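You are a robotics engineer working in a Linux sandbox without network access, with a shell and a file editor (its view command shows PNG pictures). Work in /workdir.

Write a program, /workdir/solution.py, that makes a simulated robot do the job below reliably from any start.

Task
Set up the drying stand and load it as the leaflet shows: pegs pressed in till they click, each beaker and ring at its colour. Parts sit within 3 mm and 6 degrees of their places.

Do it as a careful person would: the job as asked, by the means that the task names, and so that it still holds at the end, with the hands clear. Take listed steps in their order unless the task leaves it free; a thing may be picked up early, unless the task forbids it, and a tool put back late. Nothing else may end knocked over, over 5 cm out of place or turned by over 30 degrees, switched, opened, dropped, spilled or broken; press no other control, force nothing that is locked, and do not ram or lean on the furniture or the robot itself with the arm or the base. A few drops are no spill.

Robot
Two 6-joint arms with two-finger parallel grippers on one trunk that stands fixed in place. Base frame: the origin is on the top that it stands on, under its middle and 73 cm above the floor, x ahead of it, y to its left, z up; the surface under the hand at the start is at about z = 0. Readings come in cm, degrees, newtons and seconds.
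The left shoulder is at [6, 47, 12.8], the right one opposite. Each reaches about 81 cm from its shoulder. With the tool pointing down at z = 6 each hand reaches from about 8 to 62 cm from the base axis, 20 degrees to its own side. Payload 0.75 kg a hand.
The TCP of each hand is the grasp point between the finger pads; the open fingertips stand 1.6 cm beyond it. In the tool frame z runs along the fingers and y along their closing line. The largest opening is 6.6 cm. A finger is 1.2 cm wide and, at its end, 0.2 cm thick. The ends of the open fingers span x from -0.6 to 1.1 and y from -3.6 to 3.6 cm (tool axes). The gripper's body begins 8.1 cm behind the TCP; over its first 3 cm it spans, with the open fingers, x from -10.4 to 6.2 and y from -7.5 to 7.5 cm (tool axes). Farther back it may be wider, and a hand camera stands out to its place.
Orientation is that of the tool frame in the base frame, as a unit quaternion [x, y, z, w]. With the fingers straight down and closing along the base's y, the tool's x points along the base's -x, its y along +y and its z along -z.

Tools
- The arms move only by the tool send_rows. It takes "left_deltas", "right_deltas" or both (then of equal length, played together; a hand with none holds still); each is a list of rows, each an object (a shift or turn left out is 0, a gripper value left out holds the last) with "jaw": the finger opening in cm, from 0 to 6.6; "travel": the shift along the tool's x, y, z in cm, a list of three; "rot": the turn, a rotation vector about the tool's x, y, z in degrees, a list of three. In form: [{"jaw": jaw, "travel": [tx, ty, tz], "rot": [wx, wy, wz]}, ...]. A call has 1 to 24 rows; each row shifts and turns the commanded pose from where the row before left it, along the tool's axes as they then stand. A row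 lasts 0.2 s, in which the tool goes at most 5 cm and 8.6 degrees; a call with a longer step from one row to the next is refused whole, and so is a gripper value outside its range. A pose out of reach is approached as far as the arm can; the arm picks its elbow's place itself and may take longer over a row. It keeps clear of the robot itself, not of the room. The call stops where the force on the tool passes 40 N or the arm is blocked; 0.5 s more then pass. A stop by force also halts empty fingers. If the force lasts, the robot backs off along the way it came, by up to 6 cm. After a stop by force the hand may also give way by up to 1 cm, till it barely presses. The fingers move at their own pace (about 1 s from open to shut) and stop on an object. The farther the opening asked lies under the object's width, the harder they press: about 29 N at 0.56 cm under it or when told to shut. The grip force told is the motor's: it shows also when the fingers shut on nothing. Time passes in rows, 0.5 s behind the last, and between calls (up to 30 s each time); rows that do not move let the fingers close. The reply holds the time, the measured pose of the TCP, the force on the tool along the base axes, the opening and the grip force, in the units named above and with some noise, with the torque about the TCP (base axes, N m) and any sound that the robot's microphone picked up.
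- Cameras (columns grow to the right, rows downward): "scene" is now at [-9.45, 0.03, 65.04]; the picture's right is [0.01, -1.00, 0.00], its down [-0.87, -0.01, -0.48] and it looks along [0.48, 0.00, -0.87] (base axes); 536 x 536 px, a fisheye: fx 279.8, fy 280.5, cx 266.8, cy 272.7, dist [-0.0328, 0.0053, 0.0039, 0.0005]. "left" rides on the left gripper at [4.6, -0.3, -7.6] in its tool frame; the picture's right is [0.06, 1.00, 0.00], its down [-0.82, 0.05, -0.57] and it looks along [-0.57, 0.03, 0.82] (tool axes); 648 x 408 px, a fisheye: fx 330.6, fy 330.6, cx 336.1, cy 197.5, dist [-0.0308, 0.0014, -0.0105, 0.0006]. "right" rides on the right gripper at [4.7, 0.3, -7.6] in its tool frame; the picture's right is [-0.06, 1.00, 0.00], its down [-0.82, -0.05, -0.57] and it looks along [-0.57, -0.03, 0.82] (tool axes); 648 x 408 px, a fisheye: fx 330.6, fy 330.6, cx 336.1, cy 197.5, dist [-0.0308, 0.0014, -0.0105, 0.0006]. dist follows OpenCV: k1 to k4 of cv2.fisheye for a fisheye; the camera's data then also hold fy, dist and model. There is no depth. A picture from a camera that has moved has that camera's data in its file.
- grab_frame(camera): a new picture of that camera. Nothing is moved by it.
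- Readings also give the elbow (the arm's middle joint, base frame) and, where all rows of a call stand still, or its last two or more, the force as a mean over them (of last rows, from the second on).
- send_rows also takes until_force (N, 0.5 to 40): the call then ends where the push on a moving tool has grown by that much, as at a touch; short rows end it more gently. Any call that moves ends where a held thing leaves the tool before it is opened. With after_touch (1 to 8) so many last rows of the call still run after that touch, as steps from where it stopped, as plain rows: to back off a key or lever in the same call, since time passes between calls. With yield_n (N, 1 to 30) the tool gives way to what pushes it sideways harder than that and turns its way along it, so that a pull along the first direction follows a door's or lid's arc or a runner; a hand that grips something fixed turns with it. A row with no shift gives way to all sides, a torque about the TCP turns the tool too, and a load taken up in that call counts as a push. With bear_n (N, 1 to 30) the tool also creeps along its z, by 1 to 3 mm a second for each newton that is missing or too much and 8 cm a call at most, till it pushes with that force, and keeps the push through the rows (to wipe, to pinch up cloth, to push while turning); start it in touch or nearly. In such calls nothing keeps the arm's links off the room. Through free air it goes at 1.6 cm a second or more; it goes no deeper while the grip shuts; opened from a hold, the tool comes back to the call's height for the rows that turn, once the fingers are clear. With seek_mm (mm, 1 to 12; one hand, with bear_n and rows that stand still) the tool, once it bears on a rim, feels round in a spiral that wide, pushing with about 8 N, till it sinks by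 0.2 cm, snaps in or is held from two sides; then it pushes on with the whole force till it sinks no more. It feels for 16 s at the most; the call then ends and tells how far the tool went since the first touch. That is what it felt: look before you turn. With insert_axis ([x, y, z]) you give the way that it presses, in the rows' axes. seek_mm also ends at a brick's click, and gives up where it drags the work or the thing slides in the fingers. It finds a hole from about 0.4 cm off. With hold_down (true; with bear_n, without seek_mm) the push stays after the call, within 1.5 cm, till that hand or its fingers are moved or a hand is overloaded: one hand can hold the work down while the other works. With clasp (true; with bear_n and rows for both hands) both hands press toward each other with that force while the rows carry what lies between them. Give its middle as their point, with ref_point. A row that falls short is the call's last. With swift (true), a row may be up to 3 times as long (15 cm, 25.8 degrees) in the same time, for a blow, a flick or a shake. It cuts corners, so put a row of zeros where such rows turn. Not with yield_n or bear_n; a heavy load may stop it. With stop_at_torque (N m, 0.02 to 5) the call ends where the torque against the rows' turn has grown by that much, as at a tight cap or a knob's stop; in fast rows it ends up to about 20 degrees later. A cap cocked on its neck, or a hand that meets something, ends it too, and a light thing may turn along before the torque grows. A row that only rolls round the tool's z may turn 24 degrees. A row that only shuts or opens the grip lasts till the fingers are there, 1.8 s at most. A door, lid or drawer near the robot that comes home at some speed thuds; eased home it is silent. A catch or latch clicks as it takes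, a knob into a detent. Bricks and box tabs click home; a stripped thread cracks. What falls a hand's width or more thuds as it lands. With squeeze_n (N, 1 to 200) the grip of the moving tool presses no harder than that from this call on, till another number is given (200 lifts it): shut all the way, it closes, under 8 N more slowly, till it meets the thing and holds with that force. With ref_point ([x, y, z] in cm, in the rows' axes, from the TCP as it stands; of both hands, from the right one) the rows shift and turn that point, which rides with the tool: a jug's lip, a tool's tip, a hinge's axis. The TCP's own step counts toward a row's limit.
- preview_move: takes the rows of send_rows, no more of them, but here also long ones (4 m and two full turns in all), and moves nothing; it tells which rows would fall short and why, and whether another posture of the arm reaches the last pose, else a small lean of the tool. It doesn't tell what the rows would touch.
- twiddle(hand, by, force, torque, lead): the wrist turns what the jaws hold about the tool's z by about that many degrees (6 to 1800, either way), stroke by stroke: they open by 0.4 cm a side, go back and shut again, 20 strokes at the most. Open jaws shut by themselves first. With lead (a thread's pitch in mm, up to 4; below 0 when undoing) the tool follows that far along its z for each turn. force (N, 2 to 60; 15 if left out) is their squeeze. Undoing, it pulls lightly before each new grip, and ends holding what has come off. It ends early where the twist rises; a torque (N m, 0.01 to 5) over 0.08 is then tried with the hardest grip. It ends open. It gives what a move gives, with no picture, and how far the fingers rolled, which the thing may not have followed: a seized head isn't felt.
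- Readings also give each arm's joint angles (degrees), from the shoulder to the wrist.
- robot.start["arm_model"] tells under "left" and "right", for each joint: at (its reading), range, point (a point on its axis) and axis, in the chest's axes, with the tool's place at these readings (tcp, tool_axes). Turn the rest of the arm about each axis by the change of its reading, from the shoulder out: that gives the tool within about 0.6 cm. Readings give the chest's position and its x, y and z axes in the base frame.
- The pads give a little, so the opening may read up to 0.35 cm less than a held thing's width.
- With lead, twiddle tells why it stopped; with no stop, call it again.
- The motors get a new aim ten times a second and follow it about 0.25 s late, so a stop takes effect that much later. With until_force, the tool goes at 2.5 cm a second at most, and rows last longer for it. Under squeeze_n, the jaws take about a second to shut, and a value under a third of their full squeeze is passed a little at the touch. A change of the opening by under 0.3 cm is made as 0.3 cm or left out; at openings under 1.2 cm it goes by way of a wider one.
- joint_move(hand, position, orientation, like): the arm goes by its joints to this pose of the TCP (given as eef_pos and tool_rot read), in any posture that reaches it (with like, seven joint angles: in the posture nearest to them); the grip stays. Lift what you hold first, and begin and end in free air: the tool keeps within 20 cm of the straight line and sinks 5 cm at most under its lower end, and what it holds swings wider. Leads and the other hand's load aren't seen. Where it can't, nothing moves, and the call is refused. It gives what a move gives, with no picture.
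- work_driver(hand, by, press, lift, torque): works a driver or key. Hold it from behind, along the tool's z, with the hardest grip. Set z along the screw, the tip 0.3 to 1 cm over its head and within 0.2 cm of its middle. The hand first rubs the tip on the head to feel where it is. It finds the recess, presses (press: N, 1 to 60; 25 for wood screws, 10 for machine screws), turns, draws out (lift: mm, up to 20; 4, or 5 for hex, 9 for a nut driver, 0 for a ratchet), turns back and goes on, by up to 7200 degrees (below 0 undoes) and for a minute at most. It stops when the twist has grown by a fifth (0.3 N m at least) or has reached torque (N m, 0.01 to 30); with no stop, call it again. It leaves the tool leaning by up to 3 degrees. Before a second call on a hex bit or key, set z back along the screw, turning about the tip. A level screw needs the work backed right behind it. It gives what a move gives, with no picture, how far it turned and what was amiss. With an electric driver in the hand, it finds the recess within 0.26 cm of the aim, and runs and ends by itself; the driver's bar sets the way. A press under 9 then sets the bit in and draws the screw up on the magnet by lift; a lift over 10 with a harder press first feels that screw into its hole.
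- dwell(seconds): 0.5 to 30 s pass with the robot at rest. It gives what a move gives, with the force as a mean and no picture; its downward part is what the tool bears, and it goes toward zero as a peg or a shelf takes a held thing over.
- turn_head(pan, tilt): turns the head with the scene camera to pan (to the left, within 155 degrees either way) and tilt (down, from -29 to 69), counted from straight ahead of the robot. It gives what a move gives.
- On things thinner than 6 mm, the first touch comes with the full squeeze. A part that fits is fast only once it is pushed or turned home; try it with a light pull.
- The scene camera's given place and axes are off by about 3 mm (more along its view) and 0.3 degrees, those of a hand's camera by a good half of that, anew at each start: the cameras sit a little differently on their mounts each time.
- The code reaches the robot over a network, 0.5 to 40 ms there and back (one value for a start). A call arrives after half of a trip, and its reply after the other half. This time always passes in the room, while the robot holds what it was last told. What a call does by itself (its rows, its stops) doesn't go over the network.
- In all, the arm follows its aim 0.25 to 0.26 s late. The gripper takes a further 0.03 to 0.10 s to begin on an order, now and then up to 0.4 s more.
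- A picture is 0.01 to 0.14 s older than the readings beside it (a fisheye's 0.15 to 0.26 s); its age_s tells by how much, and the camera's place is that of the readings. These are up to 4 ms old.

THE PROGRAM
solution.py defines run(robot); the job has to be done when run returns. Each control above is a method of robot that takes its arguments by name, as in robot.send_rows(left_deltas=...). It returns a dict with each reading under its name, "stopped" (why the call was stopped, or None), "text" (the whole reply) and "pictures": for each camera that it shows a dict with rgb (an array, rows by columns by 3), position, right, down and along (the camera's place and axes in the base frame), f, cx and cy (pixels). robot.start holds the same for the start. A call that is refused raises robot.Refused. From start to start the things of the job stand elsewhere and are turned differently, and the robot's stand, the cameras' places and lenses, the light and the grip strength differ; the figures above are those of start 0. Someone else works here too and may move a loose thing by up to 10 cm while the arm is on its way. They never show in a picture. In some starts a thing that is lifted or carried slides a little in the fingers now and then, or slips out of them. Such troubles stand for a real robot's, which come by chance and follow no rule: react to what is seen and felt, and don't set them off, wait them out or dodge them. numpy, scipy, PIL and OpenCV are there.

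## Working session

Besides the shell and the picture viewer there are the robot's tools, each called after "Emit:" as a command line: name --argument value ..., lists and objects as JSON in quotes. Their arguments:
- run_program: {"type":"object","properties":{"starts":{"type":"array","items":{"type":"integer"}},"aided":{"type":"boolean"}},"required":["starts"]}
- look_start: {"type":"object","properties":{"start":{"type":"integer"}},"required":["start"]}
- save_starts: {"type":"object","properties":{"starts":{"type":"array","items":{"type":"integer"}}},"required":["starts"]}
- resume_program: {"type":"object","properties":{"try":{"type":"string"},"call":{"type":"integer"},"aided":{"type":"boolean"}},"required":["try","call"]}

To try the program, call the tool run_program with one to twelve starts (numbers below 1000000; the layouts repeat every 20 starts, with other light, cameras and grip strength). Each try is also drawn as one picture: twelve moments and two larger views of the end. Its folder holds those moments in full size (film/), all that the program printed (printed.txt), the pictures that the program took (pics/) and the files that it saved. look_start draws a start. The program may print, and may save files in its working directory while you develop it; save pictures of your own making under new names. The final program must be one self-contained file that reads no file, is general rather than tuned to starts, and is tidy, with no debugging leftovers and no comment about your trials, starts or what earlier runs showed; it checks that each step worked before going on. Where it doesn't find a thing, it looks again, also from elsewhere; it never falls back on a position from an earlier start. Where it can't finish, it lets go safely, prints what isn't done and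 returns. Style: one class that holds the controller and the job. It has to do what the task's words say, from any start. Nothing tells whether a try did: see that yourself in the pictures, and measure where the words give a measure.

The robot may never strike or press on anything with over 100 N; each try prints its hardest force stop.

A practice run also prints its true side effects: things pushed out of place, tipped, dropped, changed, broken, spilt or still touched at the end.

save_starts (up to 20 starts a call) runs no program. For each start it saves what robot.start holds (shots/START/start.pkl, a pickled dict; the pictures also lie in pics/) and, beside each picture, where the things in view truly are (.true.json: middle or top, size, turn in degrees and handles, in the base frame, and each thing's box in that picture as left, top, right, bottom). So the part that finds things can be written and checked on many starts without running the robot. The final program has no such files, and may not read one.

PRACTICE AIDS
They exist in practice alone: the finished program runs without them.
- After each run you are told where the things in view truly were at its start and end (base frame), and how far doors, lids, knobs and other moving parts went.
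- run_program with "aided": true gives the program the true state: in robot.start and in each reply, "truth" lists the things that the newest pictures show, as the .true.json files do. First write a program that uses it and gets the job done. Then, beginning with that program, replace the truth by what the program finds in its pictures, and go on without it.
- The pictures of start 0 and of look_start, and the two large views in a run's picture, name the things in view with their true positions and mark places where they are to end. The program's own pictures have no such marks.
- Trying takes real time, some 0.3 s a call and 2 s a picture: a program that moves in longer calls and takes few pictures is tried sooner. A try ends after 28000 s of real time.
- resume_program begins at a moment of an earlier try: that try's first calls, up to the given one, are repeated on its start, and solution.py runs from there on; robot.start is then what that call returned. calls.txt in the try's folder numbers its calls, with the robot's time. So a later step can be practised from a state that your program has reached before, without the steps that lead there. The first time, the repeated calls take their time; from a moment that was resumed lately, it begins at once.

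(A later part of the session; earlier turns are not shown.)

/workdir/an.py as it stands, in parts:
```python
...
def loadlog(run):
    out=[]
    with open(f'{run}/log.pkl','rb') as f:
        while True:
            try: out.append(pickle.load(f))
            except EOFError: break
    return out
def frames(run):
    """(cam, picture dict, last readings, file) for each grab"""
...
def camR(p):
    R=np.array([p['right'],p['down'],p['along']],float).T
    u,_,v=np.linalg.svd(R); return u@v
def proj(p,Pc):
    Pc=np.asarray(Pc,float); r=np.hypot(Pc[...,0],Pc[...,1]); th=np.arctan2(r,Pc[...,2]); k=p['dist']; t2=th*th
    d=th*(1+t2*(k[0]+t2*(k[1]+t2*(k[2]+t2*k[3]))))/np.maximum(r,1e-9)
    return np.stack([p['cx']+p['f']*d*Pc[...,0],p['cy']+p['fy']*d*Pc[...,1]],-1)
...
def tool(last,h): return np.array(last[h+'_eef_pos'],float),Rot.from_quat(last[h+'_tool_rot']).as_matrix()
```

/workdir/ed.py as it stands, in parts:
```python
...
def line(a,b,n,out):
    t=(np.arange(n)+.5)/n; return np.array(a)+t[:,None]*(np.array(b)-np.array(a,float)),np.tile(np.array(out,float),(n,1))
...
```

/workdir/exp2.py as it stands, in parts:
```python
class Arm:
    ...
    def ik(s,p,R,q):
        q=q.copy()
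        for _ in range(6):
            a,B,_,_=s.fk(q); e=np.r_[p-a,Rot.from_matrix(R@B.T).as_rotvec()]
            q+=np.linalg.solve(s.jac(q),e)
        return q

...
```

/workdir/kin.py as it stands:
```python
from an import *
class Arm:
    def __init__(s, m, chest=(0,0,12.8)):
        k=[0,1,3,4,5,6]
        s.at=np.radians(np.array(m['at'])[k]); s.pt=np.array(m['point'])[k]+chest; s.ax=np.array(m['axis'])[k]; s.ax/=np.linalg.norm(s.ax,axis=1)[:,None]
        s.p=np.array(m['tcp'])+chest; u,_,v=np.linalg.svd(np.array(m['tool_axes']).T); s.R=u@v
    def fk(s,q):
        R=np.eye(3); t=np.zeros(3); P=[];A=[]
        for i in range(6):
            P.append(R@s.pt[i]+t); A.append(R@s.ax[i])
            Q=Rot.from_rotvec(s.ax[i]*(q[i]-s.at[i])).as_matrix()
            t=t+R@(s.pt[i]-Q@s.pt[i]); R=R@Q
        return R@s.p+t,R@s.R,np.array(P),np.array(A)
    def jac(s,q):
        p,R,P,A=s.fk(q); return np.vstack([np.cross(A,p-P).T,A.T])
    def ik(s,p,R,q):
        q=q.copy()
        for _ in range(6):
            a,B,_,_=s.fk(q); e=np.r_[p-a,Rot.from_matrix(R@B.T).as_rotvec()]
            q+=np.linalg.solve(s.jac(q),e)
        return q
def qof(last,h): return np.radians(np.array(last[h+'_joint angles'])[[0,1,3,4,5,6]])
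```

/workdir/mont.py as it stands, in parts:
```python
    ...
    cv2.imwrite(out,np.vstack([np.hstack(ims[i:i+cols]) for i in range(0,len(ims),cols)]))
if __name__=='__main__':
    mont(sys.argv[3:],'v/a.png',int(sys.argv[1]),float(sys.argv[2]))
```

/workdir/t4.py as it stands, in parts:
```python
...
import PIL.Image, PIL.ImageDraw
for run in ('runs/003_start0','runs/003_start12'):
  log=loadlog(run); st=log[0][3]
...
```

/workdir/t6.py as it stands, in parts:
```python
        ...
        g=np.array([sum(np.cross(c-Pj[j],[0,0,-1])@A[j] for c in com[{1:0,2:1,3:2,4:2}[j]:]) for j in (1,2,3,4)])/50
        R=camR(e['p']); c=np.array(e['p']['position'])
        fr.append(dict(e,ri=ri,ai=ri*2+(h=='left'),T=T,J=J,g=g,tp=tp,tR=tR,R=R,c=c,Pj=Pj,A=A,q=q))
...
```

```bash
cd /workdir; python3 - <<'EOF'
from kin import *
log=loadlog('runs/004_start0'); st=log[0][3]; h='right'; arm=Arm(st['arm_model'][h])
for n,name,kw,d in log[2:48]+log[125:145]:
    q=qof(d,h); p,R=tool(d,h); a,B,_,_=arm.fk(q)
    print(n,name[:5],d['time'],np.degrees(q),p,(a-p)*10,Rot.from_matrix(B@R.T).as_rotvec(degrees=True),d['right_ft_force'],d['right_moment'])
EOF
```

```text
2 send_ 3.9 [63.1 28.4 70.3 -0.9 71.8  3.7] [30.04 -0.34 12.17] [-0.3   0.03 -0.39] [0.03 0.06 0.01] [-6.2, -10.6, -1.5] [-0.24, 0.02, 0.0]
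3 dwell 5.0 [63.1 28.5 70.3 -0.9 71.7  3.7] [30.06 -0.31 12.13] [-0.35  0.02 -0.85] [0.03 0.06 0.01] [-5.1, -10.5, -0.8] [-0.25, 0.05, 0.01]
4 dwell 6.0 [63.1 28.5 70.3 -0.9 71.7  3.7] [30.06 -0.31 12.13] [-0.35  0.02 -0.85] [-0.13  0.1   0.01] [-6.1, -10.4, -0.7] [-0.23, 0.04, 0.0]
5 dwell 7.0 [63.1 28.5 70.3 -0.9 71.7  3.7] [30.06 -0.31 12.13] [-0.35  0.02 -0.85] [-0.13  0.1   0.01] [-4.6, -11.8, -1.3] [-0.24, 0.05, 0.0]
6 dwell 8.1 [63.1 28.5 70.3 -0.9 71.7  3.7] [30.06 -0.31 12.13] [-0.35  0.02 -0.85] [-0.13  0.1   0.01] [-5.4, -10.0, -1.6] [-0.23, 0.09, 0.04]
7 send_ 8.8 [63.1 28.8 70.1 -0.9 71.6  3.5] [30.09 -0.22 11.9 ] [-0.14  0.15 -0.09] [-0.08 -0.01 -0.05] [-5.0, -11.7, -1.5] [-0.01, -0.07, -0.02]
8 dwell 9.9 [63.1 28.8 70.1 -0.9 71.6  3.5] [30.09 -0.22 11.9 ] [-0.14  0.15 -0.09] [-0.08 -0.01 -0.05] [-5.2, -11.3, -2.2] [0.01, -0.09, -0.02]
9 send_ 10.6 [63.1 28.8 70.1 -0.9 71.3  3.5] [30.18 -0.13 11.9 ] [-0.57  0.17  0.08] [-0.03 -0.01  0.05] [-1.1, -2.0, 2.3] [-0.22, 0.08, -0.02]
10 dwell 11.7 [63.1 28.8 70.1 -0.9 71.3  3.5] [30.18 -0.12 11.89] [-0.57  0.07  0.18] [-0.03 -0.01  0.05] [-1.3, -1.9, 3.6] [-0.24, 0.08, -0.04]
11 send_ 12.4 [63.1 29.2 70.1 -0.8 71.2  3.5] [30.11 -0.11 11.56] [-0.05  0.36 -0.15] [ 0.03 -0.02 -0.07] [-3.7, -7.5, -0.8] [0.19, -0.18, 0.03]
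12 dwell 13.4 [63.1 29.3 70.1 -0.8 71.3  3.5] [30.11 -0.1  11.46] [-0.21 -0.07 -0.12] [ 0.    0.03 -0.06] [-3.2, -8.1, -1.3] [0.13, -0.17, 0.02]
13 send_ 14.2 [63.2 29.6 70.1 -1.  71.2  3.6] [30.07 -0.11 11.2 ] [ 0.08  0.4  -0.22] [-0.   -0.03 -0.02] [-3.8, -7.1, -0.1] [0.06, 0.04, 0.02]
14 dwell 15.2 [63.2 29.6 70.1 -1.  71.2  3.6] [30.07 -0.11 11.2 ] [ 0.08  0.4  -0.22] [-0.   -0.03 -0.02] [-2.9, -7.6, 0.4] [0.08, 0.09, -0.01]
15 send_ 16.0 [63.2 30.  70.1 -0.8 71.5  3.6] [30.02 -0.13 10.77] [-0.53 -0.15  0.23] [-0.   -0.03  0.09] [-6.0, -11.1, -1.5] [0.14, -0.2, 0.0]
16 dwell 17.0 [63.2 30.  70.1 -0.8 71.5  3.6] [30.01 -0.13 10.77] [-0.43 -0.15  0.23] [-0.   -0.03  0.09] [-5.1, -10.1, -0.2] [0.11, -0.11, 0.01]
17 send_ 17.8 [63.2 30.  69.7 -0.8 71.9  3.6] [30.02 -0.13 10.96] [-0.36  0.17  0.4 ] [-0.   -0.03  0.09] [-5.7, -11.3, -2.1] [0.19, -0.2, -0.01]
18 dwell 18.8 [63.2 30.  69.7 -0.8 71.9  3.6] [30.02 -0.12 10.97] [-0.36  0.07  0.3 ] [-0.   -0.03  0.09] [-6.1, -11.5, -2.3] [0.19, -0.16, 0.0]
19 send_ 19.6 [63.2 30.  69.7 -0.8 71.4  3.3] [30.1  -0.01 10.96] [-0.4   0.51  0.66] [ 0.16 -0.03  0.08] [0.5, 0.0, -2.3] [0.24, -0.03, -0.02]
20 dwell 20.6 [63.2 30.  69.7 -0.8 71.4  3.3] [30.1  -0.01 10.96] [-0.4   0.51  0.66] [ 0.16 -0.03  0.08] [-0.9, -0.5, -1.8] [0.22, -0.04, 0.0]
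21 send_ 21.4 [63.2 30.  69.7 -1.  71.4  3.3] [30.14 -0.01 10.97] [-0.21  0.22  0.57] [ 0.02 -0.1   0.02] [4.8, 9.0, 1.3] [-0.21, 0.2, -0.04]
22 dwell 22.4 [63.2 30.  69.7 -1.  71.4  3.3] [30.14 -0.01 10.97] [-0.21  0.22  0.57] [ 0.02 -0.1   0.02] [3.7, 8.7, 1.2] [-0.19, 0.18, 0.01]
23 send_ 23.3 [63.2 30.  69.6 -1.  71.6  3.3] [30.1  -0.03 11.04] [0.08 0.19 0.33] [ 0.09 -0.1   0.02] [4.3, 6.0, -0.5] [-0.17, 0.11, 0.04]
24 dwell 24.3 [63.2 30.  69.6 -1.  71.5  3.3] [30.12  0.01 11.05] [0.04 0.1  0.29] [ 0.02 -0.1   0.02] [5.4, 9.6, 0.3] [-0.22, 0.08, -0.02]
25 send_ 25.1 [63.2 30.  69.6 -1.  71.6  3.3] [30.11 -0.01 11.05] [-0.02 -0.01  0.23] [-0.07 -0.06  0.02] [3.1, 4.9, -2.7] [0.15, -0.08, 0.06]
26 dwell 26.1 [63.2 30.  69.6 -1.  71.6  3.3] [30.11 -0.01 11.05] [-0.02 -0.01  0.23] [-0.07 -0.06  0.02] [3.4, 4.4, -2.8] [0.16, -0.01, 0.04]
27 send_ 26.9 [63.2 29.9 69.6 -0.8 71.6  3.3] [30.09 -0.01 11.19] [-0.4   0.31 -0.26] [-0.05  0.11  0.08] [6.7, 13.5, 0.5] [-0.25, 0.05, 0.01]
28 dwell 27.9 [63.2 29.8 69.6 -0.8 71.5  3.3] [30.09  0.   11.22] [-0.23  0.54  0.42] [0.12 0.02 0.08] [7.7, 13.8, -0.1] [-0.22, 0.02, 0.0]
29 send_ 28.6 [63.2 29.6 69.6 -0.8 71.6  3.3] [30.07 -0.01 11.39] [-0.16  0.38  0.51] [ 0.02 -0.14  0.06] [5.2, 9.0, -3.6] [0.19, -0.15, 0.03]
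30 dwell 29.7 [63.2 29.6 69.6 -0.8 71.6  3.3] [30.07 -0.01 11.39] [-0.16  0.38  0.51] [ 0.02 -0.14  0.06] [4.8, 9.4, -3.3] [0.16, -0.18, -0.01]
31 send_ 30.4 [63.2 29.3 69.6 -0.9 71.6  3.3] [30.12  0.02 11.73] [-0.34 -0.01 -0.12] [-0.08 -0.02 -0.01] [5.6, 11.3, -1.4] [-0.14, 0.18, 0.05]
32 dwell 31.5 [63.2 29.3 69.6 -0.9 71.6  3.3] [30.12  0.02 11.73] [-0.34 -0.01 -0.12] [-0.08 -0.02 -0.01] [6.8, 11.1, -1.3] [-0.14, 0.16, 0.01]
33 send_ 32.2 [63.2 29.2 69.6 -0.9 71.8  3.3] [30.08 -0.07 11.79] [-0.23  0.29  0.09] [ 0.08  0.04 -0.  ] [2.1, 3.0, -5.1] [0.21, -0.04, 0.01]
34 dwell 33.3 [63.2 29.2 69.6 -0.9 71.9  3.3] [30.07 -0.08 11.81] [-0.29  0.08 -0.17] [-0.    0.09 -0.  ] [1.7, 2.9, -5.7] [0.25, -0.03, 0.02]
35 send_ 34.0 [63.2 28.5 69.6 -0.9 71.4  3.3] [30.13  0.04 12.42] [-0.08  0.49  0.48] [0.1  0.06 0.04] [6.9, 13.4, 0.2] [-0.13, 0.06, 0.01]
36 dwell 35.1 [63.2 28.5 69.6 -0.9 71.4  3.3] [30.13  0.04 12.42] [-0.08  0.49  0.48] [0.1  0.06 0.04] [7.5, 15.5, 0.4] [-0.19, 0.06, 0.0]
37 send_ 35.8 [63.2 28.5 69.9 -0.9 71.2  3.3] [30.15  0.03 12.32] [-0.54  0.09 -0.13] [0.01 0.1  0.05] [4.2, 9.5, -1.2] [0.15, 0.03, 0.02]
38 dwell 36.9 [63.2 28.5 69.9 -1.1 71.5  3.3] [30.11 -0.08 12.3 ] [-0.01 -0.03 -0.11] [-0.03 -0.02  0.08] [2.4, 5.5, -2.0] [0.03, 0.02, 0.04]
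39 send_ 37.6 [63.2 28.5 69.9 -1.1 71.2  3.3] [30.13  0.03 12.3 ] [ 0.25 -0.21  0.08] [-0.08 -0.08  0.07] [4.6, 7.0, 0.2] [0.05, -0.03, -0.01]
40 dwell 38.6 [63.2 28.5 69.9 -0.9 71.5  3.3] [30.05 -0.08 12.28] [-0.    0.26  0.08] [ 0.02 -0.01  0.09] [-0.2, 0.1, -3.3] [0.17, -0.15, 0.01]
41 send_ 39.4 [63.2 28.5 69.9 -0.9 71.5  3.3] [30.05 -0.07 12.28] [-0.    0.16  0.08] [ 0.02 -0.01  0.09] [1.1, 1.2, -0.6] [-0.19, 0.01, 0.01]
42 dwell 40.4 [63.2 28.5 69.9 -0.9 71.5  3.3] [30.05 -0.07 12.28] [-0.    0.16  0.08] [ 0.02 -0.01  0.09] [0.8, 0.8, -1.3] [-0.22, 0.03, 0.01]
43 send_ 41.2 [63.2 28.5 69.8 -0.9 71.7  3.4] [30.04 -0.08 12.32] [-0.02  0.02  0.14] [-0.06  0.05 -0.01] [-5.2, -10.6, -2.5] [0.21, -0.07, 0.0]
44 dwell 42.2 [63.2 28.5 69.8 -0.9 71.7  3.4] [30.04 -0.08 12.32] [-0.02  0.02  0.14] [-0.06  0.05 -0.01] [-5.8, -11.2, -2.2] [0.19, -0.07, 0.01]
45 send_ 43.0 [63.2 28.5 69.8 -0.9 71.6  3.4] [30.06 -0.05 12.33] [-0.07  0.03  0.1 ] [ 0.03  0.   -0.01] [-1.6, -3.1, 1.4] [-0.2, 0.11, -0.03]
46 dwell 44.0 [63.2 28.5 69.8 -0.9 71.6  3.4] [30.06 -0.05 12.33] [-0.07  0.03  0.1 ] [ 0.03  0.   -0.01] [-1.3, -3.3, 1.9] [-0.15, 0.09, 0.02]
47 send_ 44.8 [63.2 28.5 70.1 -0.8 71.6  3.4] [29.95 -0.17 12.11] [0.17 0.25 0.56] [ 0.08 -0.01 -0.03] [-4.8, -9.9, -1.2] [0.14, -0.12, 0.0]
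125 send_ 114.6 [63.2 28.6 70.  -1.1 71.6  3.5] [30.08 -0.18 12.15] [-0.06  0.28 -0.17] [0.03 0.04 0.04] [-1.5, -4.4, 1.1] [-0.07, 0.01, 0.01]
126 dwell 115.7 [63.2 28.6 70.  -1.1 71.6  3.5] [30.08 -0.17 12.15] [-0.06  0.18 -0.17] [0.03 0.04 0.04] [-2.1, -3.7, 0.6] [-0.11, 0.03, -0.04]
127 send_ 116.4 [63.2 28.6 70.  -1.1 71.6  3.5] [30.08 -0.17 12.15] [-0.06  0.18 -0.17] [0.03 0.04 0.04] [-0.9, -4.7, 0.5] [-0.07, 0.0, 0.0]
128 dwell 117.5 [63.2 28.6 70.  -1.1 71.6  3.5] [30.08 -0.17 12.15] [-0.06  0.18 -0.17] [0.03 0.04 0.04] [-2.2, -4.7, 0.4] [-0.07, -0.02, 0.0]
129 send_ 118.2 [63.2 28.6 70.  -1.1 71.6  3.5] [30.08 -0.17 12.15] [-0.06  0.18 -0.17] [0.03 0.04 0.04] [2.5, 3.5, 3.8] [-0.22, 0.08, 0.01]
130 dwell 119.2 [63.2 28.6 70.  -1.1 71.6  3.5] [30.08 -0.17 12.15] [-0.06  0.18 -0.17] [0.03 0.04 0.04] [1.1, 3.2, 3.0] [-0.21, 0.08, -0.01]
131 send_ 120.0 [63.2 28.6 70.  -1.  72.1  3.5] [29.97 -0.33 12.13] [-0.02  0.39 -0.27] [-0.04  0.01  0.07] [-3.4, -8.7, -1.2] [0.15, -0.16, 0.02]
132 dwell 121.0 [63.2 28.6 70.  -1.  72.1  3.5] [29.96 -0.33 12.13] [ 0.08  0.39 -0.27] [-0.04  0.01  0.07] [-4.2, -7.8, -2.1] [0.2, -0.18, 0.0]
133 send_ 121.8 [63.2 28.6 70.  -1.  72.1  3.5] [29.96 -0.33 12.13] [ 0.08  0.39 -0.27] [-0.04  0.01  0.07] [0.0, -0.8, 1.1] [-0.08, -0.07, -0.01]
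134 dwell 122.8 [63.2 28.6 70.  -1.  72.1  3.5] [29.96 -0.33 12.13] [ 0.08  0.39 -0.27] [-0.04  0.01  0.07] [-0.2, -0.3, 0.8] [-0.06, -0.06, 0.01]
135 send_ 123.6 [63.2 28.6 70.  -1.  72.1  3.5] [29.96 -0.33 12.13] [ 0.08  0.39 -0.27] [-0.04  0.01  0.07] [-0.7, -0.2, 1.9] [-0.07, -0.04, 0.0]
136 dwell 124.6 [63.2 28.6 70.  -1.  72.1  3.5] [29.96 -0.33 12.13] [ 0.08  0.39 -0.27] [-0.04  0.01  0.07] [0.2, -0.6, 0.9] [-0.05, -0.08, 0.04]
137 send_ 125.4 [63.2 28.6 70.  -1.  72.1  3.5] [29.96 -0.33 12.13] [ 0.08  0.39 -0.27] [-0.04  0.01  0.07] [0.1, -0.4, 1.9] [-0.04, -0.06, -0.01]
138 dwell 126.4 [63.2 28.6 70.  -1.  72.1  3.5] [29.96 -0.33 12.12] [ 0.08  0.39 -0.17] [-0.04  0.01  0.07] [0.1, -0.2, 1.2] [-0.06, -0.06, 0.0]
139 send_ 127.2 [63.2 28.6 70.  -1.  72.1  3.5] [29.96 -0.33 12.12] [ 0.08  0.39 -0.17] [-0.04  0.01  0.07] [-2.5, -7.1, -2.1] [0.11, -0.11, 0.02]
140 dwell 128.2 [63.2 28.6 70.  -1.  72.1  3.5] [29.96 -0.33 12.12] [ 0.08  0.39 -0.17] [-0.04  0.01  0.07] [-3.9, -7.5, -1.4] [0.07, -0.14, 0.04]
141 send_ 128.9 [63.2 28.6 70.  -0.8 71.7  3.5] [29.96 -0.19 12.13] [ 0.1   0.51 -0.04] [-0.02  0.03  0.13] [-0.2, -1.7, 1.9] [-0.23, 0.01, 0.0]
142 dwell 130.0 [63.2 28.6 70.  -0.8 71.7  3.5] [29.96 -0.18 12.13] [ 0.1   0.41 -0.04] [-0.02  0.03  0.13] [-0.9, -1.2, 1.3] [-0.2, 0.07, -0.01]
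143 send_ 130.7 [63.2 28.6 70.  -0.8 71.7  3.5] [29.96 -0.18 12.13] [ 0.1   0.41 -0.04] [-0.02  0.03  0.13] [-0.7, -0.9, 2.5] [-0.23, 0.03, 0.03]
144 dwell 131.8 [63.2 28.6 70.  -0.8 71.7  3.5] [29.96 -0.18 12.13] [ 0.1   0.41 -0.04] [-0.02  0.03  0.13] [-0.3, -1.2, 1.5] [-0.27, 0.05, 0.01]
```

```bash
cd /workdir; cat > t7.py <<'EOF'
from ed import *
x,keys,poses=pickle.load(open('v/fit_tmgbr.pkl','rb'))
cal=x[len(keys)+6:].reshape(4,22)
def grid(im,ex,ey,sc):
    for a in range(int(np.ceil(min(ex))),int(max(ex))+1):
        u=int(abs(a-ex[0])*sc); cv2.line(im,(u,0),(u,im.shape[0]),(0,200,0) if a else (0,0,255),1); cv2.putText(im,str(a),(u+2,12),0,.4,(0,255,255),1)
    for a in range(int(np.ceil(min(ey))),int(max(ey))+1):
        u=int(abs(a-ey[0])*sc); cv2.line(im,(0,u),(im.shape[1],u),(0,200,0) if a else (0,0,255),1); cv2.putText(im,str(a),(2,u-2),0,.4,(0,255,255),1)
    return im
def gam(im): return (255*(im/255.)**.6).astype(np.uint8)
def truetool(run,ri,h,last):
    am=loadlog(run)[0][3]['arm_model']; arm=Arm(am[h]); a=cal[ri*2+(h=='left')]; q=arm.ik(*tool(last,h),qof(last,h))
    p,R,_,_=arm.fk(q+np.radians(a[:6])); return p+a[12:15],R
if __name__=='__main__':
  tiles=[]
  for ri,run in enumerate(('runs/003_start0','runs/003_start12')):
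    fr=frames(run)
    for h in ('right','left'):
        cam,p,last,f,_=[e for e in fr if e[0]==h][1]; a=cal[ri*2+(h=='left')]
        tp,tR=tool(last,h); c=tR.T@(p['position']-tp)+a[6:9]; R=tR.T@camR(p)@Rot.from_rotvec(np.radians(a[9:12])).as_matrix()
        for sg in (-1,1):
            X,Z=np.meshgrid(np.arange(-2.5,3.5,.025),np.arange(-7,3,.025))
            uv=proj(p,(np.stack([X,X*0+sg*3.3,Z],-1)-c)@R).astype(np.float32)
            tiles.append(grid(gam(cv2.remap(p['rgb'][:,:,::-1].copy(),uv[...,0],uv[...,1],cv2.INTER_CUBIC)),(-2.5,3.5),(-7,3),40))
  top=np.hstack(tiles)
  run='runs/003_start0'; fr=frames(run); t2=[]
  for e,plane in ((fr[-7],'y'),(fr[-5],'x'),(fr[-2],'y')):
    cam,p,last,f,_=e; a=cal[1]; tp,tR=tool(last,'left'); c=tR.T@(p['position']-tp)+a[6:9]; R=tR.T@camR(p)
    lp,lR=truetool(run,0,'left',last); c=lp+lR@c; R=lR@R
    rp,rR=truetool(run,0,'right',last)
    X,Z=np.meshgrid(np.arange(-12,12,1/26.667),np.arange(-19,4,1/26.667))
    Pn=np.stack([X*0,X,Z],-1) if plane=='y' else np.stack([X,X*0,Z],-1)
    uv=proj(p,(Pn@rR.T+rp-c)@R).astype(np.float32)
    t2.append(grid(gam(cv2.remap(p['rgb'][:,:,::-1].copy(),uv[...,0],uv[...,1],cv2.INTER_CUBIC)),(-12,12),(-19,4),26.667)[:,:640])
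  cv2.imwrite('v/a.png',np.vstack([top,np.hstack(t2)]))
EOF
python3 t7.py
```

```text
(no output)
```

View /workdir/v/a.png

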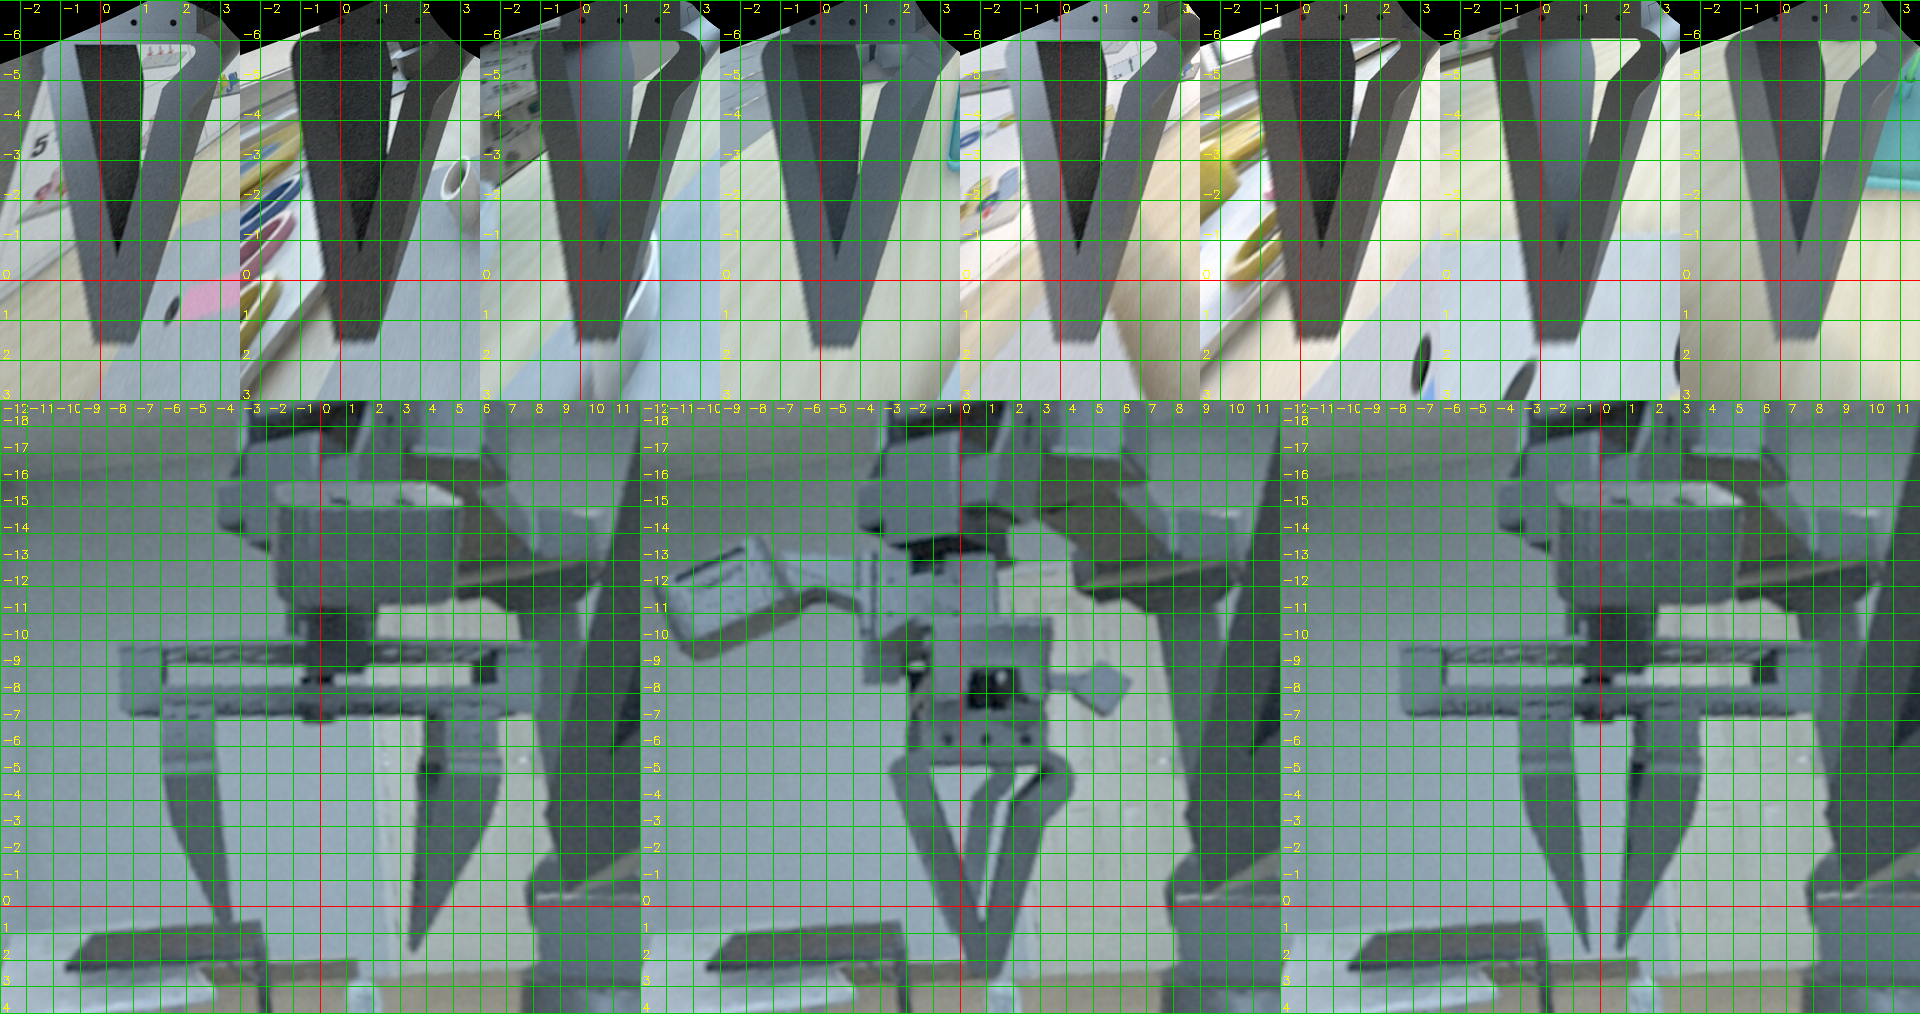

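```bash
cd /workdir; cat > t8.py <<'EOF'
from t7 import *
run='runs/003_start0'
def cam(name,h):
    d=pickle.load(open(f'runs/002_start0/{name}.pkl','rb')); p=d['pictures'][h]; a=cal[int(h=='left')]
    M=(np.array([4.64,.26,-7.71]) if h=='right' else np.array([4.55,-.38,-7.48]))
    tp,tR=tool(d['last'],h); R=tR.T@camR(p); c=tR.T@(p['position']-tp)+a[6:9]
    lp,lR=truetool(run,0,h,d['last']); return p,lp+lR@c,lR@R@Rot.from_rotvec(np.radians(a[9:12])).as_matrix()
def side(p,c,R,xy,w,z0,z1,sc=60):
    d=np.array(xy)-c[:2]; d/=np.linalg.norm(d); t=np.array([d[1],-d[0],0])
    X,Z=np.meshgrid(np.arange(-w,w,1/sc),np.arange(z1,z0,-1/sc))
    P=np.r_[xy,0]+X[...,None]*t+Z[...,None]*np.array([0,0,1.])
    uv=proj(p,(P-c)@R).astype(np.float32); print('cam',c,'dist',np.linalg.norm(np.array(xy)-c[:2]))
    return grid(cv2.remap(p['rgb'][:,:,::-1].copy(),uv[...,0],uv[...,1],cv2.INTER_CUBIC),(-w,w),(z1,z0),sc)
A=cam('peg2','right'); B=cam('peg1','right'); C=cam('cup1','left'); D=cam('cup0','left')
t=[side(*A,(32.6,-21.7),2.5,-1,14),side(*B,(38.6,-21.6),2.5,-1,14),side(*A,(38.6,-28.1),2.5,-1,14),side(*A,(25.6,-28.2),2.5,-1,14),side(*C,(37.2,26.6),3.2,-1,14),side(*C,(28.8,26.7),3,-1,14)]
cv2.imwrite('v/a.png',np.hstack(t))
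EOF
python3 t8.py
```

```text
cam [29.56 -7.64 14.33] dist 14.386880104962419
cam [32.35 -6.97 21.35] dist 15.903879060553173
cam [29.56 -7.64 14.33] dist 22.370796814477558
cam [29.56 -7.64 14.33] dist 20.938307795466404
cam [13.71 26.42 13.59] dist 23.493845201717914
cam [13.71 26.42 13.59] dist 15.095700942710788
```

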